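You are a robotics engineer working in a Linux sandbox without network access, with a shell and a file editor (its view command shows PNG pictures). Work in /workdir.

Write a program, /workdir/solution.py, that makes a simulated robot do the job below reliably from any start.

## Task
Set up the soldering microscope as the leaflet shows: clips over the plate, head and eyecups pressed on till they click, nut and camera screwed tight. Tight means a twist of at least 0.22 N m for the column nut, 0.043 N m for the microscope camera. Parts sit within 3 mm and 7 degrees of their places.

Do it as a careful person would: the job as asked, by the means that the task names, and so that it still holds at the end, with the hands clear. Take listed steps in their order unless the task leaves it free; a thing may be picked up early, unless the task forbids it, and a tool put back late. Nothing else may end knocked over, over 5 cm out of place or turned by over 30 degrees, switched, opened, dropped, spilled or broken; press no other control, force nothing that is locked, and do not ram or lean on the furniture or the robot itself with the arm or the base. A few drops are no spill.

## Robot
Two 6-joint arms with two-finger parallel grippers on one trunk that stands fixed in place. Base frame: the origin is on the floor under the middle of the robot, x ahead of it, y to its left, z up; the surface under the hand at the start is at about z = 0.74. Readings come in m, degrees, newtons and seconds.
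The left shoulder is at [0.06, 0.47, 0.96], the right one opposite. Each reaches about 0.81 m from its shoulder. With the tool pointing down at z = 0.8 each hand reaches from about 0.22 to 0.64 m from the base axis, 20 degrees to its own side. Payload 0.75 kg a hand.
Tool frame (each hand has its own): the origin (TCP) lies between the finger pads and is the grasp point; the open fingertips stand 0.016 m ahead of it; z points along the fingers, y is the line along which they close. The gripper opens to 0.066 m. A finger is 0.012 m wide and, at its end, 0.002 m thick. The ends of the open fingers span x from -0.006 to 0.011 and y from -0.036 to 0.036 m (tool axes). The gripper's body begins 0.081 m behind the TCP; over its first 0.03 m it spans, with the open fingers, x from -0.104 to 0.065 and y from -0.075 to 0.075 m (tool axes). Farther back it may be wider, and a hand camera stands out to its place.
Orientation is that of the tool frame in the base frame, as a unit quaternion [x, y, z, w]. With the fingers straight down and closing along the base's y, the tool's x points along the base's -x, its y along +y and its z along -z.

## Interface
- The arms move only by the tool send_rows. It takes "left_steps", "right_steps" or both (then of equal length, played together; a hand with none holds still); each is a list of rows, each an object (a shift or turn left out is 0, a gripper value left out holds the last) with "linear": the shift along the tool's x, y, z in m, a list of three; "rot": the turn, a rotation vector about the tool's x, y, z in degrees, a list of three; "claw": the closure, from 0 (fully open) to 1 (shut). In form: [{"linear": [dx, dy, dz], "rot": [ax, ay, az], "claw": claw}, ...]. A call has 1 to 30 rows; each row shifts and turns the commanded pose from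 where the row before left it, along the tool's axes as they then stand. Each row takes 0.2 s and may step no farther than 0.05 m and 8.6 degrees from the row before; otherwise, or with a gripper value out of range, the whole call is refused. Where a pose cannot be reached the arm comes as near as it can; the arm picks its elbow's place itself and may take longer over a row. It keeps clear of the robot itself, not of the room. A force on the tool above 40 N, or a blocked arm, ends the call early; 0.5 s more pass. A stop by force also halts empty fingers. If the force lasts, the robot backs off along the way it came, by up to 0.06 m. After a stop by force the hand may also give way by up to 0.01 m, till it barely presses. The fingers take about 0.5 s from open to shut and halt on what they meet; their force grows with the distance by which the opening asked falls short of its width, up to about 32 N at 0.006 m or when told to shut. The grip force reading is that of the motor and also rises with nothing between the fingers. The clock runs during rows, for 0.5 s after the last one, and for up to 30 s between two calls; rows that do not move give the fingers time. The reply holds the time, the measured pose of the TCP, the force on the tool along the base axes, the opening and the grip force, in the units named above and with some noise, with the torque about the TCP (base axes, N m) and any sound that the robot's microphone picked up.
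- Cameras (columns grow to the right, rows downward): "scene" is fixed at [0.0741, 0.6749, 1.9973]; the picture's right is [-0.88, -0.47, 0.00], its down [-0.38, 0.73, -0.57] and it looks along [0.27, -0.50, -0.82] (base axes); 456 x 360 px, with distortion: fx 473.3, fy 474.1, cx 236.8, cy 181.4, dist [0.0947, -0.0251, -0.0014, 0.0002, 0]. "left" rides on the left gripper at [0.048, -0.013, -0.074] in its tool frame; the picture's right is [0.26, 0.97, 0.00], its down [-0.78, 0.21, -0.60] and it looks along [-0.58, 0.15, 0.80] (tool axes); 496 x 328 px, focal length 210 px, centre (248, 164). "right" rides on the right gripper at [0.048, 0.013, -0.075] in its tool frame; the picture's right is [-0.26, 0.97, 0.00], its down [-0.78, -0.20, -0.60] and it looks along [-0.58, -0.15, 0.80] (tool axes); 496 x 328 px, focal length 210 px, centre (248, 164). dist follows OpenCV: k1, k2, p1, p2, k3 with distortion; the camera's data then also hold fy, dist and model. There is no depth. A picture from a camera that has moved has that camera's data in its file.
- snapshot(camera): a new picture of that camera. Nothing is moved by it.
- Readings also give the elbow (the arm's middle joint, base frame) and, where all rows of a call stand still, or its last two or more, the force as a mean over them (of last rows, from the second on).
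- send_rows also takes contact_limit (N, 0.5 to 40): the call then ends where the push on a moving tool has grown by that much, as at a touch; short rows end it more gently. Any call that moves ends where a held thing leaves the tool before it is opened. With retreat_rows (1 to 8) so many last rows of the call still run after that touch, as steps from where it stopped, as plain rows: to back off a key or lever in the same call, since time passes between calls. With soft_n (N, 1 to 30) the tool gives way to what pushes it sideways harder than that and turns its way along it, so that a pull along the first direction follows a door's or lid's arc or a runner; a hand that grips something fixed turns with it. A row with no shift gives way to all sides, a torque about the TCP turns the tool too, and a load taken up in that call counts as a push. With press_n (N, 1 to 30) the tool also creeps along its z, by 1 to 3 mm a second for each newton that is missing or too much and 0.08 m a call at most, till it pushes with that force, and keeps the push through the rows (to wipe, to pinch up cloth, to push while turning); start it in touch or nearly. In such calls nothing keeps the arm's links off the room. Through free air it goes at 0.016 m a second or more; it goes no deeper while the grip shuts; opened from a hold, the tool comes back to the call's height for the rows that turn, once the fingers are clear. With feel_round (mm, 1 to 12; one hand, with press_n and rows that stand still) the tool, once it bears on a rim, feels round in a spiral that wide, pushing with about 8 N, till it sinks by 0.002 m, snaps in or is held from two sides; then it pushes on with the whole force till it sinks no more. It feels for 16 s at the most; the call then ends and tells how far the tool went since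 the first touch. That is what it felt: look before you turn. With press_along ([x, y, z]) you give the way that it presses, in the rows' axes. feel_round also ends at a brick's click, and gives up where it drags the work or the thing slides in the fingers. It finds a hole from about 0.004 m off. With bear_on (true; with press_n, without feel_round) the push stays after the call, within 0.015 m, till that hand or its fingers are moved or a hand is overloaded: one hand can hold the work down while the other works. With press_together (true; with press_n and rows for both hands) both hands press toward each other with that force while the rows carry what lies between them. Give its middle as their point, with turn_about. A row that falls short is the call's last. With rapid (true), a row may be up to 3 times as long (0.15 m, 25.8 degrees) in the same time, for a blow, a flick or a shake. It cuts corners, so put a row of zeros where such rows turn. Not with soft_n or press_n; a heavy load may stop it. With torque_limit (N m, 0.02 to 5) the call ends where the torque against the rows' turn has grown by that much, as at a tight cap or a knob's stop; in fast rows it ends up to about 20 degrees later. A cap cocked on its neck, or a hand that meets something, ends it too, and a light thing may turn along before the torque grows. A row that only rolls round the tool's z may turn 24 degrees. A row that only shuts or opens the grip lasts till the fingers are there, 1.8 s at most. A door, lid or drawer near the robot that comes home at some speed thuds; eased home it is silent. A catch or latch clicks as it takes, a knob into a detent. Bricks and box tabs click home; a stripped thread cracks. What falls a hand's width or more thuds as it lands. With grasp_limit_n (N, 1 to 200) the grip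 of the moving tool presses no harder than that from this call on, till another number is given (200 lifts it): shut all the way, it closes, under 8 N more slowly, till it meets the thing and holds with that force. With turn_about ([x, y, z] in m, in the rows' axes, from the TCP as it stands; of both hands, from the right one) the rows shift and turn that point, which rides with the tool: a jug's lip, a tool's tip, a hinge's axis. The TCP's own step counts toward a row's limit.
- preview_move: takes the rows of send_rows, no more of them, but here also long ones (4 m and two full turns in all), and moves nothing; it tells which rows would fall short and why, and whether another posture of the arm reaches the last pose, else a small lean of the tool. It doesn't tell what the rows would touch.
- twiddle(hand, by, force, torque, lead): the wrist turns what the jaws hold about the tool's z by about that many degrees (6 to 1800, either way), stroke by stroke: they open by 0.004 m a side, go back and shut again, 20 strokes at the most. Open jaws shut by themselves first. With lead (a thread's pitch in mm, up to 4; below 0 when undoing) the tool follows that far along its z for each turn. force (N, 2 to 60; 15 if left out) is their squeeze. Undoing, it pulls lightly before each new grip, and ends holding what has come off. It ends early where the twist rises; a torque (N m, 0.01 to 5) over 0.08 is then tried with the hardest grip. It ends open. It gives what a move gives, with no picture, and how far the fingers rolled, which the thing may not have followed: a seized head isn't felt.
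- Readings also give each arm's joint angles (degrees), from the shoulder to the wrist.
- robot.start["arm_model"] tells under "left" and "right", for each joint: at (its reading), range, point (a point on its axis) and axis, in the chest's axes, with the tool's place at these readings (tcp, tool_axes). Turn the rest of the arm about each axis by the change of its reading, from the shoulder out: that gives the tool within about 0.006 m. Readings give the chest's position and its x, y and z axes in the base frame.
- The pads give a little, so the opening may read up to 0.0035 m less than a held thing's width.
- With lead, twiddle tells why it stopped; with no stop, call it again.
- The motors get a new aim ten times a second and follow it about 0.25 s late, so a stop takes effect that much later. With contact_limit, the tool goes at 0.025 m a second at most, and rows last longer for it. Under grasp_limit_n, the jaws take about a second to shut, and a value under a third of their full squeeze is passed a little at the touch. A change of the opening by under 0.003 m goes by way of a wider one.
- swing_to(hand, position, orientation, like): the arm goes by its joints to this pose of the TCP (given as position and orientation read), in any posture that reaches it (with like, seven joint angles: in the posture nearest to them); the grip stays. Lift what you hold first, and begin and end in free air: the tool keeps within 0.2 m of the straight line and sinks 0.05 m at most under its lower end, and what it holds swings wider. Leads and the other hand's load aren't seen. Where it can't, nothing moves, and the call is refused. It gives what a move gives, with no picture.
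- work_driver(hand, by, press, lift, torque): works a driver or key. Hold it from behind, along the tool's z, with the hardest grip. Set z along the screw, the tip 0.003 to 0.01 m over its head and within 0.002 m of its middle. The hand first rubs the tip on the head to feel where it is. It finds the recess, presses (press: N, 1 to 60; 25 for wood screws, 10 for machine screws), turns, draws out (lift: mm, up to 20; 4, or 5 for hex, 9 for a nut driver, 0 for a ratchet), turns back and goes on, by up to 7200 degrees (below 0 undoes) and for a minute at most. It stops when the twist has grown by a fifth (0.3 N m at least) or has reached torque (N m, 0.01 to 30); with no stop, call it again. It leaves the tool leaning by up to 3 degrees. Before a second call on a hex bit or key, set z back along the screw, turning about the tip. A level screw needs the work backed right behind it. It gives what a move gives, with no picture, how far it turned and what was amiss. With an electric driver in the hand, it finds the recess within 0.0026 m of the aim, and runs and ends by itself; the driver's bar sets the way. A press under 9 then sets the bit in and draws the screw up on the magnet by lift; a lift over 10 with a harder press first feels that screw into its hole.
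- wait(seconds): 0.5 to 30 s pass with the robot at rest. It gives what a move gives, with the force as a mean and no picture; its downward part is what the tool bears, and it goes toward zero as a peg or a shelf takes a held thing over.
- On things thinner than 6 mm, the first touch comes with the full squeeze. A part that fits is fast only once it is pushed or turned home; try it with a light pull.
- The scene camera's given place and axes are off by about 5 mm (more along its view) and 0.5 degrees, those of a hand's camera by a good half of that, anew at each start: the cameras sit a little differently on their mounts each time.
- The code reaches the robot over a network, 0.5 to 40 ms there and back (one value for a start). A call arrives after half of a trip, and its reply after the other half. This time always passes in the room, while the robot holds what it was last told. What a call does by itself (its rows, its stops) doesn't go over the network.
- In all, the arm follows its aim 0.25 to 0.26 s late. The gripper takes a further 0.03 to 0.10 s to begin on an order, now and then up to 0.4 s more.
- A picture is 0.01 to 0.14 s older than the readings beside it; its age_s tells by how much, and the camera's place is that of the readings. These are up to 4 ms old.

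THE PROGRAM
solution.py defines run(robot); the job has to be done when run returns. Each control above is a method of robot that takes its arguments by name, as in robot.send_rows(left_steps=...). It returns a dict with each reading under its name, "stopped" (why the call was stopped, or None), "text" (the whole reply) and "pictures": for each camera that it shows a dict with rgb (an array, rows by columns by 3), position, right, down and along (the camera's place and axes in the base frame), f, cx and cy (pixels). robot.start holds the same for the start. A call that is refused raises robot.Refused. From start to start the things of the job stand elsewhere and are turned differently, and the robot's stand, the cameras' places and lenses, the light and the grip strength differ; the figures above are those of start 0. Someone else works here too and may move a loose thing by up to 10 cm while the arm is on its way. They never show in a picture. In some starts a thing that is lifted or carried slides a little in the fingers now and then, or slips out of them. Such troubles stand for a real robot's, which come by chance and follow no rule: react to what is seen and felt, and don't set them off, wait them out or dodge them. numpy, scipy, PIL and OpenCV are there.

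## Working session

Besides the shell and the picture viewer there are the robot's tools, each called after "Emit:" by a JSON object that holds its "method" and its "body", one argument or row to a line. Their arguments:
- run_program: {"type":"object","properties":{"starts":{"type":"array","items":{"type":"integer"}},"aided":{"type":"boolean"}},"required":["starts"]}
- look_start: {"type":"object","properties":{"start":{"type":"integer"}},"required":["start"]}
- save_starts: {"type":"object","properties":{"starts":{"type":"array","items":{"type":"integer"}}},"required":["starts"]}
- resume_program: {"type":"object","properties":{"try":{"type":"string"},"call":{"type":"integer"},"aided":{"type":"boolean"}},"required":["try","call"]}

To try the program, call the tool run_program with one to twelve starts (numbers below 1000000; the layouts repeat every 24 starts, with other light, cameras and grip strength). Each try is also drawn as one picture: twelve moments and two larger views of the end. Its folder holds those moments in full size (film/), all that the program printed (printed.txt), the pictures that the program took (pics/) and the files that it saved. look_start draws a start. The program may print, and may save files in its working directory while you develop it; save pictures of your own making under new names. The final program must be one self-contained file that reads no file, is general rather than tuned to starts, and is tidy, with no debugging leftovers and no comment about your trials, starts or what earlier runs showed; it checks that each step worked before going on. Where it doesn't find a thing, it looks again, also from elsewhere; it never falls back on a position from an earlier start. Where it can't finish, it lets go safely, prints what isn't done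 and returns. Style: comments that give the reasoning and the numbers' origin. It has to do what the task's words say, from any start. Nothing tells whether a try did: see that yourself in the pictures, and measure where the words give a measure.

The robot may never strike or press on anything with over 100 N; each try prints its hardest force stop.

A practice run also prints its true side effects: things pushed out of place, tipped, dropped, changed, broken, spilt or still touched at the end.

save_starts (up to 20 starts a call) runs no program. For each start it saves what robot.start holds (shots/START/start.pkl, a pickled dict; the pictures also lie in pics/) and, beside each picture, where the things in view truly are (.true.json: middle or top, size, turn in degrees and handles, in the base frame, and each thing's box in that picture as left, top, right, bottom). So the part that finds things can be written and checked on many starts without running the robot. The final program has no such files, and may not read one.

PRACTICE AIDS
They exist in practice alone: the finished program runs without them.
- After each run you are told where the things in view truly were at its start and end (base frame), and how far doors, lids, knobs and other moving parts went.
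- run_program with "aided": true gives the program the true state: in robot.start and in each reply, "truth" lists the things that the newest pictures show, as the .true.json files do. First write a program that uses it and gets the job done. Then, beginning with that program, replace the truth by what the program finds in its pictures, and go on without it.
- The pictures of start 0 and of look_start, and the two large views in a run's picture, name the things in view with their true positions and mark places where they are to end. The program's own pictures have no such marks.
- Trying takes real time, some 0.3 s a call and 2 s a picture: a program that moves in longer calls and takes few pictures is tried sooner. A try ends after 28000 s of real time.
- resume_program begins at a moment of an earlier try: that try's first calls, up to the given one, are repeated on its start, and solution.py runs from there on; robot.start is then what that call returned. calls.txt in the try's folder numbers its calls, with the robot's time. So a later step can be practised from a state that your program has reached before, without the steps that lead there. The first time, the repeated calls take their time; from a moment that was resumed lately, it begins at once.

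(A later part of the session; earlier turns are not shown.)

```bash
cd /workdir; cat src/k_sk*
```

```text
# ---------------------------------------------------------------- taking a part up

class Lost(Trouble):
    """A part is not where it was believed to be."""


def measure_hold(arm, view, slid):
    """Fits the held part to a picture; `slid` scales how far it may have moved in the fingers. Unless that fit convinces,
    others begin farther off; the less likely their pose, the more of the part's edges they must find."""
    part, in_hand = arm.held, Thing(arm.held.shape, inv(arm.cal.mount) @ arm.hold)
    before, pinch = in_hand.T, inv(arm.cal.mount) @ pose(None, apply(arm.hold, arm.grasp.pinch))
    things, units = [thing for thing in arm.scene.things if thing is not part], np.repeat([MM, DEG], 3)
    # The pads fix it across them, and it turns most easily about the line between them.
    doubt = np.array([slid, 0.4, slid, 0.5 + 0.7 * slid, 2.5 * slid, 0.5 + 0.7 * slid])
    if part.shape is CLIP and abs(unit(in_hand.middle) @ before[:3, 2]) < 0.3:
        in_hand.shape = POINTERS[CLIP][0]       # edge on, the leaf blurs into a line too thick for it
    view.near.append(in_hand)

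    def judged(T, reaches):
        in_hand.T = T
        prior = information(pinch, doubt[:3], doubt[3:], T[:3, :3] @ arm.grasp.pinch)
        share, count = fit([view], things, {in_hand: prior}, (), reaches)[in_hand]
        off = difference(inv(pinch) @ in_hand.T @ inv(before) @ pinch, np.eye(4)) / (doubt * units)
        return (share - 0.3) * count / (count + 30) - 0.04 * np.log1p(off @ off), (share, count), in_hand.T

    results = [judged(before, (4, 2, 2))]
    for pitch in (0, -10, 10, -22, 22) if results[0][1][0] < 0.75 else ():
        in_hand.T = pinch @ turn(EY, pitch) @ inv(pinch) @ before
        outline, steps = Outline(view, things, [in_hand], most=100), arm.rng.normal(size=(300, 6)) * [2, 0.5, 2, 2.5, 4, 2.5] * units
        motions = pinch @ poses(Rotation.from_rotvec(steps[:, 3:]).as_matrix(), steps[:, :3]) @ inv(pinch)
        if len(outline.uv) >= 10:
            results.append(judged(motions[edge_scores(view, outline, motions).argmax()] @ in_hand.T, (3, 2)))
    _, found, in_hand.T = max(results, key=lambda result: result[0])
    in_hand.shape, arm.hold = part.shape, arm.cal.mount @ in_hand.T
    return found


def observe(arm, loose, earlier=(), slid=1.0, reaches=(5, 3, 2)):
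    """Takes a picture and fits the held part, the camera and the loose things to it.
    Returns the view and the share of edges found of each thing."""
    scene, view, part = arm.scene, arm.look(), arm.held
    info, view.info = view.info / 2, None
    found = {} if part is None else {part: measure_hold(arm, view, slid)}
    # Work shifts the stand on the board and swings the focus arm on its column, each with all that it bears.
    bases = {scene.stand: information(scene.stand.T, (0.3, 0.3, 0.01), (0.01, 0.01, 0.15))}
    bases.update({thing: information(thing.T, 0.05, (0.03, 0.03, 0.3)) for thing in scene.parts if thing.shape is ARM and thing.mounted})
    view.info, marks = info, scene.marks + [thing for thing in scene.parts if thing.mounted]
    found.update(fit([*earlier, view], [thing for thing in scene.things if thing is not part], {**bases, **loose}, marks, reaches))
    arm.local = view.T @ inv(arm.cal.tool(view.q) @ arm.cal.mount)
    if part is not None:
        part.T = arm.tool() @ arm.hold
    return view, found


def check_ground(scene, view, part):
    """Others move things here. A patch near the work that no known part explains ends the step, unless it was
    looked into before. Shadows make dark patches of up to 4 cm2, and glare white ones of up to 20."""
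    votes, depth = evidence(view, scene)
    for colour, least in enumerate([22e-4] + [6e-4] * 6):
        rows, columns = np.nonzero(cv2.morphologyEx(np.uint8((votes[..., colour] > 0.5) & (depth > 0)), cv2.MORPH_OPEN, np.ones((9, 9))))
        points = apply(view.T, view.rays(np.c_[columns, rows]) * depth[rows, columns, None])
        near = np.linalg.norm((points - part.middle)[:, :2], axis=1) < 0.11
        for spot in scene.looked_into + scene.unexplained:
            near &= np.linalg.norm(points - spot, axis=1) > 0.06
        if ((depth[rows, columns][near] / view.f) ** 2).sum() > least:
            scene.unexplained.append(points[near].mean(0))
            raise Trouble(f"something has been put beside the {part.name}")


def forget(scene, part):
    scene.parts.remove(part)
    part.fasten(None)


def lose(scene, part, how):
    forget(scene, part)
    return Lost(f"the {part.name} {how}")


def sight(arm, part, shift_mm, turn_deg, reaches, earlier=()):
    """Fits a part that may be off by so much: along its lie, across it and upright. Returns the view and the share of its edges found."""
    doubt = information(turn(EZ, heading(part.T[:3, 2])), shift_mm, turn_deg, part.T[:3, :3] @ part.shape.middle)
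    view, found = observe(arm, {part: doubt}, earlier, reaches=reaches)
    return view, found[part][0]


def likely_poses(part, scene):
    """Where a loose part may be and how far off, the likeliest first. Looks from one side tell little of height and tilt,
    least of all for a clip, whose end mirrors the table; so what lies about flat is first taken to lie quite flat."""
    near, flat, clip = (7, 4, 2, 2), levelled(part, scene), part.shape is CLIP
    options = [(part.T, 2, (5, 1.5, 5) if clip else 5, near), (part.T, 6, 12, (16, 10, 5, 3, 2))]
    off = difference(flat @ pose(None, part.shape.middle), part.T @ pose(None, part.shape.middle))
    if abs(off[2]) < 4 * MM and np.linalg.norm(off[3:]) < (20 if clip else 6) * DEG and not np.ptp(scene.ground(apply(flat, part.skin))):
        rolls = abs(flat[2, 2]) < 0.5 and not clip
        options.insert(0, (flat, (2.5, 2.5, 0.4), (5 if rolls else 0.7, 0.7, 5), near))
    return options


def locate(arm, part, earlier=()):
    """Refines a part's pose from near by, or finds that it has gone. A mounted one can only turn and rise."""
    if part.mounted:
        part.settle(part.offset()[1])
        view, share = sight(arm, part, 1, (1, 1, 12), (10, 6, 3, 2))
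        if share < 0.3:
            raise Trouble(f"the {part.name} does not show where it should")
        return view
    before, results = part.T, []
    for part.T, *doubt in likely_poses(part, arm.scene):
        view, share = sight(arm, part, *doubt, earlier)
        results.append((share - 0.04 * len(results), part.T, arm.local, view))
        if share > 0.58:
            break
    share, part.T, arm.local, view = max(results, key=lambda result: result[0])
    if share < 0.42:
        part.T = before
        raise lose(arm.scene, part, "is not where it was")
    if part.shape is ZOOM:
        repoint(part, pointer_votes(part, [*earlier, view], arm.scene), 0.15)
    return view


def repoint(part, votes, lead):
    """Turns a part to where its leaf or key shows clearly, and by some lead better than about where it was thought."""
    if votes.max() > max(0.28, votes[[-1, 0, 1]].max() + lead):
        part.T = part.T @ turn(EZ, 2 * votes.argmax())


def points_right(arm, part, rng):
    """Measures the direction of a seated part's leaf or key, which shows well only from above. Nothing holds
    a clip to its direction, and its leaf must show; a key may be hidden, and beside its slot it is 20 degrees off at least."""
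    scene, spot = arm.scene, apply(part.T, POINTERS[part.shape][1].middle)
    q = outlooks(arm, np.tile(spot, (1500, 1)), rng.uniform(0.11, 0.17, 1500), rng)
    q = q[arm.gaps(q, arm.opening) > 18 * MM]
    rays = unit((arm.cal.tool(q) @ arm.cal.mount)[:, :3, 3] - spot)
    in_view = scene.clearance(spot + rays[:, None] * np.arange(12, 100, 8)[:, None] * MM, 0) > 2 * MM
    merit, votes = in_view + rays[:, 2] - 0.1 * np.abs(q - arm.q).max(1), np.zeros(180)
    for _ in range(min(4, len(q))):
        best = merit.argmax()
        merit -= (rays @ rays[best]) ** 30
        try:
            arm.travel(q[best])
        except NoWay:
            continue
        votes += pointer_votes(part, [observe(arm, {})[0]], scene)
        if votes.max() > 0.4:
            break
    repoint(part, votes, -1)
    if abs(part.offset()[3]) > (3.5 if part.shape is CLIP else 12) or part.shape is CLIP and votes.max() < 0.28 and votes[0] < 0:
        part.fasten(None)
    else:
        part.settle()
    return part.mounted


def is_seated(arm, part, rng):
    """Whether a part that was let go sits in its place. One picture tells little of depth and tilt, so a
    free fit that strays still counts if the part fits the picture about as well in its seat, or has clicked."""
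    height = part.short if part.tight else 0
    freely = sight(arm, part, 2, 4, (7, 4, 2, 2))[1]
    seen, (aside, up, tilt, _) = part.T, part.offset()
    part.settle(height)
    if not (freely > 0.45 and aside < 2.5 * MM and abs(up - height) < 2.5 * MM and tilt < 5):
        if sight(arm, part, 0.8, (1, 1, 3), (4, 2, 2))[1] < max(freely - 0.2, 0.4) and not part.clicked:
            part.fasten(None)
            part.T = seen
            locate(arm, part)
            return False
        part.settle(height)
    return part.shape not in POINTERS or points_right(arm, part, rng)


def widest_opening(arm, part, tools):
    """How far the fingers can be open at these poses without coming much nearer to the part's neighbours, and the gap then left."""
    q, openings = arm.angles(np.array(tools)), np.minimum(arm.grasp.span + np.array([60, 24, 16, 12, 9]) * MM, arm.WIDEST)
    if np.isnan(q).any():
        raise NoWay(f"the {arm.side} arm does not reach the {part.name}")
    gaps = np.array([arm.gaps(q, opening, skip=[part], tips=2 * MM).min() for opening in openings])
    return openings[np.argmax(gaps >= min(gaps.max() - 0.5 * MM, 8 * MM))], gaps.max()


def close_in(arm, part, aim, opening=None):
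    """Brings the open fingers round a part, to the pose that `aim` gives for where it is seen."""
    def tool(back):
        tips = apply(aim(), hand_balls(arm.grasp.span)[:, :3])
        low = (tips[:, 2] - arm.scene.ground(tips)).min()
        return moved(aim(), max(1 * MM - low, 0) * EZ) @ at(z=-back)

    def look(*earlier):
        planned = apply(part.T, part.skin)
        view = locate(arm, part, earlier)
        if np.linalg.norm(apply(part.T, part.skin) - planned, axis=1).max() > 9 * MM and not (earlier and part.mounted):
            raise Trouble(f"the {part.name} lies otherwise than it seemed to")
        return view

    wide = opening or widest_opening(arm, part, [tool(45), tool(20)])[0]
    if wide < arm.opening - 3 * MM:
        arm.grip(wide)
    arm.travel(tool(45))
    if wide > arm.opening + 3 * MM:
        arm.grip(wide)
    first = look()
    if not part.mounted:
        check_ground(arm.scene, first, part)
    arm.engaged = part
    arm.line(tool(20), 8 * MM)
    look(first)
    if not opening:
        opening, gap = widest_opening(arm, part, [tool(10), aim()])
        if gap < 0.5 * MM:
            raise Trouble(f"there is no room for the fingers beside the {part.name}")
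        opening = min(opening, arm.grasp.span + 24 * MM)
    if opening < arm.opening - 3 * MM:
        arm.grip(opening)
    if arm.reach(tool(8), 5 * MM) > 5 * MM:
        raise Trouble(f"something bars the way to the {part.name}")
    miss = arm.reach(tool(0), 3 * MM)
    above = arm.tool()[2, 3] - tool(0)[2, 3]
    if miss > 2 * MM and 0 < above < 2 * MM:            # a fingertip drags on the ground: once more, a little higher
        arm.line(moved(arm.tool(), 3 * MM * EZ), 3 * MM, free=False)
        miss = arm.reach(moved(tool(0), (above + 0.7 * MM) * EZ), 3 * MM)
    if miss > 3.5 * MM:
        raise Trouble(f"the fingers do not get round the {part.name}")


def withdraw(arm):
    """Opens the fingers and backs them away from a part."""
    part, here = arm.engaged, arm.tool()
    opening = min(widest_opening(arm, part, [here])[0], arm.grasp.span + 16 * MM)
    arm.held = None
    if arm.opening < opening - 2 * MM:
        arm.grip(opening)
    arm.slack.forget(1)
    arm.engaged = None
    arm.retreat(here @ at(z=-12), 4 * MM, free=False)
    arm.retreat(here @ at(z=-40), 12 * MM)


def take(arm, part, grasp):
    """Grasps a part and lifts it clear."""
    arm.grasp = grasp
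    close_in(arm, part, lambda: part.T @ grasp.T)
    # Closing centres the part between the pads and squares it to them; along them it stays as it was.
    seen = difference(inv(arm.tool()) @ part.T @ pose(None, grasp.pinch), inv(grasp.T) @ pose(None, grasp.pinch))
    hold = twist(inv(grasp.T) @ pose(None, grasp.pinch), seen * [1, 0, 1, 0, 1, 0]) @ pose(None, -grasp.pinch)
    arm.grip(0)
    if not grasp.least < arm.opening < grasp.width + 2.5 * MM:
        raise Trouble(f"the fingers missed the {part.name}")
    if arm.opening < part.width + MM:
        hold = hold @ turn(EZ, grasp.swing)
    arm.held, arm.hold, arm.source, arm.retried = part, hold, part.T, 0
    arm.slack.forget(1)
    lift_clear(arm)
    check_hold(arm, {}, 1.5)


def lift_clear(arm):
    """Draws the held part out of its seat, or up from the bench and from what holds it there."""
    part = arm.held
    aside, up, tilt, _ = part.offset()
    if aside < 8 * MM and tilt < 20 and -5 * MM < up < part.entry + 10 * MM:
        arm.retreat(moved(arm.tool(), (part.entry + 20 * MM - up) * part.seat[:3, 2]), 5 * MM, free=False)
    elif apply(part.T, part.skin)[:, 2].min() < TABLE_Z + 35 * MM:
        arm.hoist(30 * MM)


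def check_hold(arm, loose, slid):
    """Makes sure that the part is still in the fingers, and measures how. Returns the view."""
    part = arm.held
    if arm.opening <= max(arm.grasp.least - 2 * MM, min(arm.grasp.least, MM)):
        arm.held = arm.engaged = None
        raise lose(arm.scene, part, "slipped out of the fingers")
    return observe(arm, loose, slid=slid, reaches=(6, 3, 2))[0]


# ---------------------------------------------------------------- putting it in its place

class Placing:
    """A held part on its way into a seat or onto a rest. Heights are measured from there along the way in."""

    def __init__(self, arm, site, final):
        self.arm, self.part, self.site, self.final = arm, arm.held, site, final
        self.parent = self.part.parent if final else arm.scene.stand
        self.entry, self.short = site.entry, self.part.short * final
        costs = site.rate(arm, site.T @ site.variants @ inv(arm.hold), arm.grasp.span)
        if costs.min() == np.inf:
            raise NoWay(f"as it is held, the {self.part.name} cannot be put there")
        self.on_parent = inv(self.parent.T) @ site.T @ site.variants[costs.argmin()]
        self.way_on_parent = self.parent.T[:3, :3].T @ site.way

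    @property
    def goal(self):
        return self.parent.T @ self.on_parent

    @property
    def way(self):
        return self.parent.T[:3, :3] @ self.way_on_parent

    @property
    def height(self):
        return (self.part.T[:3, 3] - self.goal[:3, 3]) @ self.way

    def tool(self, height, aside=(0, 0), spin=0):
        return moved(self.goal @ shift(*aside) @ turn(EZ, spin), height * self.way) @ inv(self.arm.hold)

    def look(self, slid):
        """Higher up, the play of the seats below adds up; the part that takes this one is fitted within that play."""
        parent, loose = self.parent, {}
        if parent.shape not in (STAND, ARM):
            parent.settle()
            loose = {parent: information(parent.T, (0.7, 0.7, 0.4), (0.4, 0.4, 1), parent.T[:3, :3] @ parent.shape.middle)}
        return check_hold(self.arm, loose, slid)

    def approach(self):
        self.arm.travel(self.tool(self.entry + 22 * MM))
        view = self.look(1.5)
        if not self.final:
            check_ground(self.arm.scene, view, self.part)
        self.arm.line(self.tool(self.entry + 9 * MM), 5 * MM)
        self.look(0.5)

    def touch(self):
        self.arm.line(self.tool(self.entry + 3.5 * MM), 2.5 * MM)
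        self.arm.line(self.tool(self.entry - 5.5 * MM), 2 * MM, free=False)

    def enter(self):
        """Lowers the part past the seat's mouth. On the rim it is stirred; if that fails, it is lifted and aimed anew."""
        arm, inside = self.arm, max(self.entry - 2.8 * MM, self.short + 1.0 * MM)
        for attempt in range(5):
            self.touch()
            if self.height > inside:
                self.stir(3 + attempt / 2, (2 + attempt / 2) * MM)
            if self.height < inside:
                return
            arm.line(self.tool(self.entry + 9 * MM), 4 * MM, free=False)
            self.look(1)
        raise Trouble(f"the {self.part.name} does not go in")

    def find_slot(self):
        """A key that the fingers hide may be some degrees off. It meets its slot's rim 5.6 mm up
        and has 3 degrees of play, so it is tapped there in smaller steps, farther and farther to both sides."""
        for spin in sorted(np.arange(-9, 10) * 2.2, key=abs):
            for height in (9.5 * MM, 0.5 * MM):
                self.arm.line(self.tool(height, spin=spin), 3 * MM, free=False)
            if self.height < 3.5 * MM:
                self.arm.hold = self.arm.hold @ turn(EZ, -spin)
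                return
        raise Trouble(f"the key of the {self.part.name} does not find its slot")

    def lower(self):
        """Slides the part down until it stops. At a rest the fingertips may meet the ground a few mm before the part does.
        One that was pressed beside its seat has swung aside in the fingers."""
        arm, near_enough = self.arm, np.clip(self.entry / 5, 2 * MM, 4 * MM) if self.final else 5 * MM
        if self.height > self.short + 14 * MM:
            arm.line(self.tool(self.short + 9 * MM), 8 * MM, free=False)
        if self.final and self.part.shape is ZOOM:
            self.look(0.7)
            self.find_slot()
        arm.line(self.tool(self.short - 3 * MM), 3 * MM, free=False)
        for attempt in range(4):
            self.look(1)
            if self.site.exact and angle_between(self.part.T[:3, 2], self.goal[:3, 2]) > 13:
                break
            if self.height < self.short + near_enough:
                return
            self.stir(3 + attempt, (1 + attempt) * MM, 0 if self.part.round else 3 + attempt)
            arm.line(self.tool(max(self.height - 9 * MM, self.short - 3 * MM)), 3 * MM, free=False)
        raise Trouble(f"the {self.part.name} sticks")

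    def stir(self, newtons, radius, spin=0.0, turns=2):
        """Presses while the hand circles about the aim and twists to and fro; the soft arm lets the seat guide the part."""
        u = np.arange(1, 7 * turns + 2) / (7 * turns + 1)
        swell, angle = np.minimum(1, 2.5 * np.sin(np.pi * u)), 2 * np.pi * turns * u
        path = self.arm.angles(np.array([self.tool(self.height, k * radius * np.array([np.cos(a), np.sin(a)]), k * spin * np.sin(1.5 * a))
                                         for k, a in zip(swell, angle)]))
        if np.isnan(path).any():
            raise NoWay(f"the {self.arm.side} arm does not reach that far")
        self.arm.play(path, push=self.arm.torque(path, -newtons * self.way, np.zeros(3)), free=False)

    def press(self):
        """Presses harder and harder until the catch is heard. The force's line meets that between the pads,
        or the part would swing about it; and each step takes back what the soft wrist has strayed, or it would tip the part."""
        arm, start, strayed = self.arm, self.arm.tool(), 0
        across = unit(np.cross(start[:3, 1], self.part.T[:3, :3] @ arm.grasp.pinch))
        way = self.way - (self.way @ across) * across
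        for newtons in (5, 9, 13, 16, 19, 21, 23, 24):
            astray = arm.q - arm.angles(moved(start, (arm.tool() - start)[:3, 3] @ self.way * self.way))
            if self.part.clicked or newtons > self.part.catch or not np.linalg.norm(arm.chain.jacobian(arm.q)[:3] @ astray) < 8 * MM:
                return
            strayed, path = strayed + astray, np.tile(arm.q, (6, 1))
            arm.play(path, arm.torque(path, -newtons * way, np.zeros(3)) - STIFFNESS * (strayed + astray), free=False)

    def square(self):
        """Turns the part to its direction. It may roll between the pads, so each go is followed by a look."""
        for _ in range(4):
            if abs(self.part.offset()[3]) > 1.8:
                self.stir(1, 0, turns=1)
                self.look(3)

    def click(self):
        """Sets the part on its catch and presses it home. From the rim it would slide off, so there it is stirred or aimed anew."""
        arm, part = self.arm, self.part

        def on_rim():                           # a picture may err by a mm, so the test gets milder
            return not part.clicked and self.height > self.entry - (1.3 - 0.3 * attempt) * MM

        for attempt in range(5):
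            self.touch()
            self.look(0.7)
            for _ in range(2):
                if on_rim():
                    self.stir(2, (2 + attempt / 2) * MM)
                    self.look(2)
            if not on_rim():
                self.square()
                if not part.clicked:
                    self.stir(2, 0, turns=1)
                self.press()
                self.stir(1, 0, turns=1)
                self.look(2)
                aside, up, tilt, _ = part.offset()
                if part.clicked or aside < 3 * MM and -3 * MM < up < 0.5 * MM and tilt < 5 and attempt:
                    return self.square()
            arm.line(self.tool(self.entry + 9 * MM), 4 * MM, free=False)
            self.look(1.5)
        raise Trouble(f"the {part.name} does not click")
```

```bash
cd /workdir; cat src/j_p*; cat src/da_kit*
```

```text
# ---------------------------------------------------------------- choosing arm and grasp

PLAY = 9 * MM                                   # the least by which the fingers open beyond a part


class Site:
    """A pose at which a part is taken up or put down, and what each grasp costs there.
    The part comes and goes along `way`: for 25 mm, or if it has an `entry`, until it is 22 mm clear of that."""

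    def __init__(self, scene, part, T, way=EZ, entry=3 * MM, variants=None, exact=False):
        self.scene, self.part, self.T, self.way, self.entry, self.exact = scene, part, T, way, entry, exact
        self.variants = part.spins if variants is None else variants
        self.known = {}

    def costs(self, arm, wanted):
        """For the wanted grasps (a mask): the least cost of each, and the variant of the pose that has it."""
        grasps = self.part.grasps
        cost, choice = self.known.setdefault(arm, (np.full(len(grasps), np.nan), np.zeros(len(grasps), int)))
        spans, wanted = np.array([grasp.span for grasp in grasps]), wanted & [g.rank < MAKESHIFT or not self.exact for g in grasps]
        for span in set(spans[wanted & np.isnan(cost)]):
            new = np.flatnonzero(wanted & np.isnan(cost) & (spans == span))
            tools = self.T @ self.variants @ np.array([grasps[k].T for k in new])[:, None]
            table = self.rate(arm, tools.reshape(-1, 4, 4), span).reshape(len(new), -1)
            cost[new], choice[new] = table.min(1), table.argmin(1)
        return np.where(wanted, cost, np.inf), choice

    def rate(self, arm, tools, span):
        """Little room in the joints, little clearance, a hand that lies flat and a laden shoulder all cost.
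        A gap no wider than the hand's aim is good (2.5 mm) is the last resort."""
        along = [pose(None, self.way * (self.entry + 22 * MM) * u) @ tools for u in (0.35, 1)]
        q = arm.angles(np.array([tools, tools @ at(z=-20), tools @ at(z=-45), *along]))
        room = arm.room(q).min(0)
        cost, alive = np.full(len(tools), np.inf), np.flatnonzero((room > 3) & (tools[:, 2, 2] < 0.1))
        gap = np.full(len(tools), np.inf)
        for k, allowance in enumerate(np.array([0, 3, 6, 0, 4]) * MM):
            gap[alive] = np.minimum(gap[alive], arm.gaps(q[k, alive], min(span + PLAY, arm.WIDEST), skip=[self.part],
                                                         tips=2 * MM) - allowance)
            alive = alive[gap[alive] > 0]
        q = q[0, alive]
        cost[alive] = (np.maximum(22 - room[alive], 0) ** 2 / 60 + np.maximum(9 - gap[alive] / MM, 0) ** 2 / 10
                       + 1.5 * (1 + tools[alive, 2, 2]) + 0.1 * q[:, 3] ** 2 + 0.05 * q[:, 5] ** 2
                       + 2 * np.maximum(0.4 - arm.spare(q, self.part), 0) + 80 * (gap[alive] < 2.5 * MM))
        return cost


def lying_at(scene, part):
    """Where a loose part is now, with all the ways in which that pose can be read."""
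    variants = part.spins
    if part.round:                              # one of its spins has the fingers close exactly level
        variants = turns(EZ, heading(part.T[2, :2]) + np.arange(0, 360, 7.5))
    if part.flip is not None:
        variants = np.concatenate([variants, variants @ part.flip])
    return Site(scene, part, part.T, variants=variants)


def seat_of(scene, part, T=None):
    """A part's own seat, or another of that kind."""
    T = part.seat if T is None else T
    return Site(scene, part, T, T[:3, 2], part.entry, exact=True)


def ease(site):
    """The cost of the best grasp at a site."""
    return Move(site, site, site.scene.arms).cost


class Move:
    """The cheapest way for one arm to carry a part from one site to another."""

    def __init__(self, source, target, arms, shunned=()):
        self.part, self.target, self.cost, self.final = source.part, target, np.inf, False
        part = source.part
        own = np.array([grasp.cost for grasp in part.grasps])
        for arm in arms:
            first, second = (target, source) if target.exact or target.known and not source.known else (source, target)
            total = own + first.costs(arm, own < np.inf)[0]
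            total += second.costs(arm, total < self.cost)[0]
            for other, grasp in shunned:        # what went wrong before is tried again only for want of better
                total += [(g.rank == grasp.rank) * (0.7 + 2.5 * (other is arm and np.abs(g.T - grasp.T).max() < 0.1)) for g in part.grasps]
            k = total.argmin()
            if total[k] < self.cost:
                self.cost, self.arm, self.grasp = total[k], arm, part.grasps[k]
                self.taken, self.given = (site.variants[site.known[arm][1][k]] for site in (source, target))


def free_spots(scene, part, reach):
    """Flat places on the board and the table with nothing within `reach`."""
    spots = apply(scene.board.T, grid(np.arange(*WORK_X, .012), np.arange(*WORK_Y, .012), [0]))
    rim = turns(EZ, range(0, 360, 45))[:, :3, 0] * (min(reach, 30 * MM) + 4 * MM)
    ground = np.array([scene.ground(spots + offset) for offset in rim])
    spots[:, 2] = ground[0]
    on_bench = apply(inv(scene.board.T), spots)[:, 0] > WORK_X[0] + reach + 15 * MM
    spots = spots[on_bench & (np.ptp(ground, axis=0) == 0) & (np.abs(apply(inv(scene.board.T), spots)[:, 1]) < 0.5)]
    column = spots[:, None] + np.outer([6, 30, 60], EZ) * MM
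    gaps = scene.clearance(column, 0, [scene.table, scene.board, part], horizon=reach + 30 * MM) - reach
    return spots[gaps > 8 * MM], gaps[gaps > 8 * MM]


def steady_lies(scene, part):
    """The ways in which a part stands or lies still, as far as they are of use from where it is."""
    if part.shape is CLIP:                      # on its head and its leaf's end
        lies = turn(EY, 90) @ turns(EZ, [86, -86])
        return [lie for lie in lies if abs(part.T[2, 1]) < 0.8 or lie[2, 1] * part.T[2, 1] > 0]
    if abs(part.T[2, 2]) < 0.6:
        return [np.eye(4), pose(levelled(part, scene)[:3, :3])]
    return [np.eye(4), turn(EY, 90)] if part.T[2, 2] < 0 and part.flip is None else [np.eye(4)]


def rests(scene, part, rng, lies=None, raised=0.0):
    """Places where a part can be set down to be grasped anew."""
    sites = []
    for lie in lies or steady_lies(scene, part):
        spots, gaps = free_spots(scene, part, np.linalg.norm(apply(lie, part.skin - part.shape.middle)[:, :2], axis=1).max())
        # Where both arms reach, and in each arm's easy reach; roomy places first.
        far = np.array([np.linalg.norm(spots - arm.chain.shoulder, axis=1) for arm in scene.arms])
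        merits, chosen = [far.max(0)] * 4 + [np.abs(one - 0.53) + 0.1 * far.max(0) for one in far] * 2, []
        for merit in merits:
            merit = merit - 3 * gaps + sum(np.linalg.norm(spots - spots[k], axis=1) < 0.05 for k in chosen)
            chosen += [merit.argmin()] if len(spots) else []
        count = 1 if part.round and lie[2, 2] > 0.9 else 2 if len(part.spins) == 4 and lie[2, 2] > 0.9 else 5
        for k in chosen:
            for T in turns(EZ, rng.uniform(0, 360) + np.arange(count) * (45 if count == 2 else 72)) @ lie:
                T[:3, 3] = spots[k] - T[:3, :3] @ part.shape.middle
                T[2, 3] += spots[k, 2] + raised - apply(T, part.shape.vertices)[:, 2].min()
                sites.append(Site(scene, part, T))
    return sites


def release_site(scene, arm, rng):
    """Where a hand gets rid of its part: back where that lay, or at the nearest rest that the hold allows.
    If it allows none, then just above the bench, with the part as low as the hand can hold it."""
    part = arm.held
    fingers = apply(inv(arm.hold), hand_balls(arm.grasp.span)[:, :3])

    def lowest(lie, points):
        return apply(lie, points - part.shape.middle)[:, 2].min()

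    def options():
        yield [Site(scene, part, arm.source, entry=14 * MM, exact=True)] * (arm.retried < 4) + rests(scene, part, rng)
        lies = turns(EY, range(135, 226, 15)) @ pose(arm.hold[:3, :3])
        for lie in sorted(lies, key=lambda lie: -lowest(lie, np.vstack([part.skin, fingers]))):
            yield rests(scene, part, rng, [lie], max(lowest(lie, part.skin) - lowest(lie, fingers), 0) + 2 * MM)

    for sites in options():
        costs = np.array([site.rate(arm, site.T @ site.variants @ inv(arm.hold), arm.grasp.span).min()
                          + 10 * np.linalg.norm(site.T[:3, 3] - part.middle) + rng.random() for site in sites])
        if (costs < np.inf).any():
            return sites[costs.argmin()]
    raise NoWay(f"there is no room to set the {part.name} down")


def making_room(scene, part, rng):
    """If neighbours hem a part in: the move that takes the worst of them away."""
    everything = scene.parts

    def ease_without(others):
        scene.parts = [other for other in everything if other not in others]
        cost = ease(lying_at(scene, part))
        scene.parts = everything
        return cost

    def gap(other):
        return other.shape.distance(apply(inv(other.T) @ part.T, part.skin)).min()

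    near = sorted((other for other in everything if other is not part and not other.mounted and gap(other) < 0.07), key=gap)
    if near and ease_without([]) > ease_without(near) + 12:
        for other in sorted(near, key=lambda other: ease_without([other])):
            here = lying_at(scene, other)
            moves = [Move(here, rest, scene.arms) for rest in rests(scene, other, rng)
                     if np.linalg.norm(rest.T[:3, 3] - part.middle) > 0.13]
            if moves and min(move.cost for move in moves) < 25:
                return min(moves, key=lambda move: move.cost)
    return None


def fetching(scene, part, rng, shunned):
    """If the microscope, built up to this part's turn, would bar the way to it: the move that takes it to a better place now."""
    def ease_later(site):
        earlier = scene.kit[:scene.kit.index(part)]
        lying = [other.T for other in earlier]
        for other in earlier:
            other.T = other.seat
        cost = ease(Site(scene, part, site.T, variants=site.variants))
        for other, T in zip(earlier, lying):
            other.T = T
        return cost

    here = lying_at(scene, part)
    best, least = None, ease_later(here) - 4
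    if least > 12 and least > ease(here):
        for rest in rests(scene, part, rng):
            move = Move(here, rest, scene.arms, shunned)
            if move.cost < least and move.cost + ease_later(rest) < least:
                best, least = move, move.cost + ease_later(rest)
    return best


def choose_among_twins(scene, part):
    """Of two equal parts, the one that is in a seat's way takes that seat; else each takes the one that is easier for it."""
    def cost(one, seat):
        in_the_way = one.shape.distance(apply(inv(one.T) @ seat, one.skin)).min() < 3 * MM
        return min(Move(lying_at(scene, one), seat_of(scene, one, seat), scene.arms).cost, 50) - 200 * in_the_way

    for twin in scene.parts:
        if twin.shape is part.shape and twin is not part and not twin.mounted:
            if cost(twin, part.seat) + cost(part, twin.seat) < cost(part, part.seat) + cost(twin, twin.seat) - 1:
                part.T, twin.T = twin.T, part.T


def next_move(scene, part, rng, shunned):
    """Straight to the seat if that is easy; else to the rest from which the whole way is cheapest."""
    choose_among_twins(scene, part)
    here, seat = lying_at(scene, part), seat_of(scene, part)
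    best = Move(here, seat, scene.arms, shunned)
    least, best.final = best.cost, True
    if least < 9:
        return best
    room = making_room(scene, part, rng)
    if room is not None:
        return room
    # A clip swivels in its hole, so it may go in askew and be set right from above.
    holes = [seat_of(scene, part, T) for T in part.seat @ turns(EZ, [-90, -60, -30, 30, 60, 90]) if part.shape is CLIP]
    for rest in holes + rests(scene, part, rng):
        there = Move(here, rest, scene.arms, shunned)
        if there.cost + 4 < least:
            # A rest with no way on still counts if it stands the part up or brings it nearer.
            gain = 5 * (rest.T[2, 2] - part.T[2, 2]) + 10 * np.linalg.norm(part.T[:2, 3] - seat.T[:2, 3]) \
                - 10 * np.linalg.norm(rest.T[:2, 3] - seat.T[:2, 3])
            onward = [Move(rest, seat, scene.arms).cost, 60 - 5 * gain]
            if min(onward) > 20 and there.cost + 12 < least:
                onward += [Move(rest, hole, scene.arms).cost + 6 for hole in holes]
            if there.cost + 4 + min(onward) < least:
                best, least = there, there.cost + 4 + min(onward)
    if least == np.inf:
        raise Trouble(f"no hand can take the {part.name} where it lies")
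    return best


# ---------------------------------------------------------------- the leaflet's steps

def about(height, axis, degrees):
    return at(z=height) @ turn(axis, degrees) @ at(z=-height)


ANY_SIDE, SQUARE = range(0, 360, 15), (0, 90, 180, 270)
PAD_MIDDLE, FINGERTIP = 3, 16.2                 # the pads' middle along the tool's x and their end along its z, mm
MAKESHIFT = 10                                  # the rank of a grasp that is too unsure for seating a part
LEANS = np.r_[-165:-60:15, -60:61:10, 75:181:15, -45, 45]


class Part(Thing):
    """A loose part and how it is mounted. Lengths are given in mm.

    key:     the colour by which it is looked for
    mass:    in kg, from the arm's sag under it
    seat:    the thing that takes it, and its pose there
    entry:   how far above that pose it first meets its seat
    width:   what the fingers close on
    grips:   points (x, z) to pinch it at, each with the fingertips' reach past that point and, where the part
             is thinner there, its width; the best first
    sides:   the directions in which the fingers can lean
    makeshifts: grasps that only serve to carry it to a rest, each as a grip with its width, side and roll
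    spins:   turns about its axis that change nothing; `flip`: a turn over that changes nothing
    twins:   poses that a picture may confuse with the true one
    short:   how far above its place it stops until it is pressed or screwed home
    tight:   the twist in N m that it is to be screwed to
    catch:   the greatest push in N that it may need to click home
    """

    def __init__(self, name, shape, key, mass, seat, entry, width, grips, sides=(0,), makeshifts=(), spins=(0,), flip=None,
                 twins=(), short=0.0, tight=None, catch=0):
        super().__init__(shape, np.eye(4), name)
        self.key, (self.parent, self.on_parent), self.entry, self.width = key, seat, entry * MM, width * MM
        self.mass, self.spins, self.flip, self.twins = mass, turns(EZ, spins), flip, np.array(twins)
        self.short, self.tight, self.catch, self.round = short * MM, tight, catch, len(spins) > 4
        self.skin, self.clicked, self.done = shape.surface(80)[0], False, False
        self.radius = np.linalg.norm(self.skin[:, :2], axis=1).max()
        self.grasps = self.admitted([Grasp(self, rank, lean, *(*grip, width)[:4], side)
                                     for rank, grip in enumerate(grips) for side in sides for lean in LEANS]
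                                    + [Grasp(self, MAKESHIFT, lean, *grip) for grip in makeshifts for lean in LEANS])

    @property
    def seat(self):
        return self.parent.T @ self.on_parent

    @property
    def mounted(self):
        return self.base is not None

    def offset(self):
        """How far it is from its seat: aside and up in m, tilted and turned in degrees."""
        D = inv(self.seat) @ self.T
        if self.flip is not None and D[2, 2] < 0:
            D = D @ self.flip
        turned = 0 if self.round else wrap(heading(D[:, 0]), 360 / len(self.spins))
        return np.hypot(*D[:2, 3]), D[2, 3], angle_between(D[:3, 2], EZ), turned

    def settle(self, height=0.0):
        """A seat fixes place and tilt better than a picture does; only the turn about the axis is kept as seen."""
        turned = 0 if self.shape is ZOOM else heading((inv(self.seat) @ self.T)[:, 0])      # a key holds the zoom body
        self.T = self.seat @ shift(z=height) @ turn(EZ, turned)
        self.fasten(self.parent)

    def admitted(self, grasps):
        """Those grasps in which the fingers, shut or open, meet the part with their pads alone."""
        skin = self.shape.surface(500)[0]
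        x, y, z = np.moveaxis(carry(np.linalg.inv([grasp.T for grasp in grasps]), skin) / MM, -1, 0)
        left, right, inner, outer = (np.interp(z, FINGER_SECTIONS[:, 0], column) for column in FINGER_SECTIONS.T[1:])
        beyond = np.abs(y) - np.array([[grasp.width] for grasp in grasps]) / MM / 2
        swept = (z < FINGERTIP + 1) & (x > left - 0.5) & (x < right + 0.5) & (beyond > inner + 0.6) & (beyond < outer + 8)
        return [grasp for grasp, bad in zip(grasps, swept.any(1) | (z < -70).any(1)) if not bad]


class Grasp:
    """The tool's pose in a part's axes. The fingers close across the part's axis, unless rolled, and lean from it.
    They open beyond `span`, and read between `least` and `width` once shut, since the pads give up to 3.5 mm.
    A square that is taken askew may `swing` flat between them."""

    def __init__(self, part, rank, lean, x, z, reach, width, side, roll=0):
        self.rank, self.lean, self.side, self.pinch, self.width = rank, lean, side, np.array([x, 0, z]) * MM, width * MM
        self.least = max(min(self.width, part.width) - 5 * MM, MM) if width > 3.5 else -np.inf
        self.span, self.swing = max(self.width, part.width), wrap(side, 90) * (rank == MAKESHIFT)
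        self.T = at(x, 0, z) @ turn(EX, roll) @ turn(EZ, side) @ turn(EY, 180 - lean) @ at(-PAD_MIDDLE, 0, reach - FINGERTIP)
        self.cost = 0.7 * rank + min(abs(lean) / 25, 2 + abs(lean) / 90) + 5 * abs(self.swing) * part.radius


def askew(z, reach, width, sides=range(15, 90, 15)):
    """Grasps on a square toward its corners, whose radius is 3 mm."""
    return [(0, z, reach, (width - 6) * np.sqrt(2) * np.cos((side % 90 - 45) * DEG) + 6, side) for side in sides]


def kit(stand):
    """The parts in the leaflet's order."""
    def column(height):
        return stand, at(65, 0, height)

    def clip(y):
        leaf = turn(EZ, heading((-25, -y)))     # from its hole toward the plate's middle
        return Part("stage clip", CLIP, STEEL, 0.01, (stand, at(-15, y, 10.4) @ leaf), 9.4, 13, [(0, 27, 2.5), (0, 5.5, 3, 4.8)],
                    ANY_SIDE, [(22, 19.8, 3, 0.8, 0, roll) for roll in (90, -90)], twins=[about(19.8, EX, 180)])

    def eyepiece(mouth):
        return Part("eyepiece", EYEPIECE, BLACK, 0.06, (head, mouth @ at(z=-21)), 21, 29.8, [(0, 33, 6), (0, 35, 4)],
                    spins=ANY_SIDE, twins=[about(32, EX, 180)])

    def cup(under):
        return Part("eyecup", CUP, GREEN, 0.01, (under, at(z=42.9)), 7.1, 35.4, [(0, 9, 4), (0, 10.5, 3)],
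                    spins=ANY_SIDE, twins=[about(7.8, EX, 180)], short=2.5, catch=13)

    plate = Part("stage plate", PLATE, BLUE, 0.03, (stand, at(-40, 0, 19.8)), 2.4, 60, [(0, 7, 2.5), (0, 7.5, 1.5)],
                 spins=ANY_SIDE, flip=about(5, EX, 180))
    spacer = Part("long spacer", SPACER, BLACK, 0.05, column(33.8), 136.2, 34, [(0, 62, 8), (0, 50, 8), (0, 37, 8)],
                  makeshifts=askew(62, 8, 34), spins=SQUARE, flip=about(37.5, EX, 180))
    arm = Part("focus arm", ARM, BLACK, 0.2, column(108.8), 61.2, 44.6, [(-10, 40, 8), (-5, 38, 8), (0, 30, 8)], (0, 180),
               askew(49.5, 2, 44.6, grid((90, 270), (-30, -15, 0, 15, 30)).sum(1)))
    collar = Part("red collar", COLLAR, RED, 0.01, column(158.8), 11.2, 34.2, [(0, 7, 3), (0, 8.5, 2)],
                  makeshifts=askew(7, 3, 34.2), spins=SQUARE, flip=about(6.1, EX, 180))
    nut = Part("column nut", NUT, BLACK, 0.02, column(170.8), 13.7, 37.4, [(0, 10.5, 3.5), (0, 12, 2.5)],
               spins=ANY_SIDE, short=8, tight=0.22)
    light = Part("ring light", LIGHT, YELLOW, 0.04, (arm, at(-105, 0, -6.1)), 19.5, 58.8, [(0, 25, 2.5), (0, 26, 1.5)], spins=ANY_SIDE)
    zoom = Part("zoom body", ZOOM, BLACK, 0.2, (arm, at(-105, 0, -10.8)), 33.7, 57, [(0, 57, 6), (0, 66, 8)], ANY_SIDE)
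    # Screwing the camera on takes up the play of key and column, 3 degrees clockwise; half of that is allowed for.
    head = Part("microscope head", HEAD, BLACK, 0.15, (zoom, at(z=82.3) @ turn(EZ, 1.5)), 8, 29.6,
                [(11, 50, 8), (11, 53, 5)], ANY_SIDE, short=5, catch=24)
    eyepieces = [eyepiece(mouth) for mouth in EYE_TUBES]
    adapter = Part("camera adapter", ADAPTER, NAVY, 0.05, (head, at(11, 0, 37.4)), 21, 29.8, [(0, 38, 8), (0, 41, 4)],
                   spins=ANY_SIDE, twins=[about(35.7, EX, 180)])
    camera = Part("microscope camera", CAMERA, RED, 0.08, (adapter, at(z=51.4)), 4.9, 39.2, [(0, 27, 8)],
                  makeshifts=askew(29, 8, 39.2), spins=SQUARE, short=2.4, tight=0.043,
                  twins=[about(25.3, *way) for way in ((EX, 90), (EX, -90), (EY, 90), (EY, -90), (EX, 180))])
    return [plate, clip(50), clip(-50), spacer, arm, collar, nut, light, zoom, head,
            *eyepieces, *map(cup, eyepieces), adapter, camera]
```

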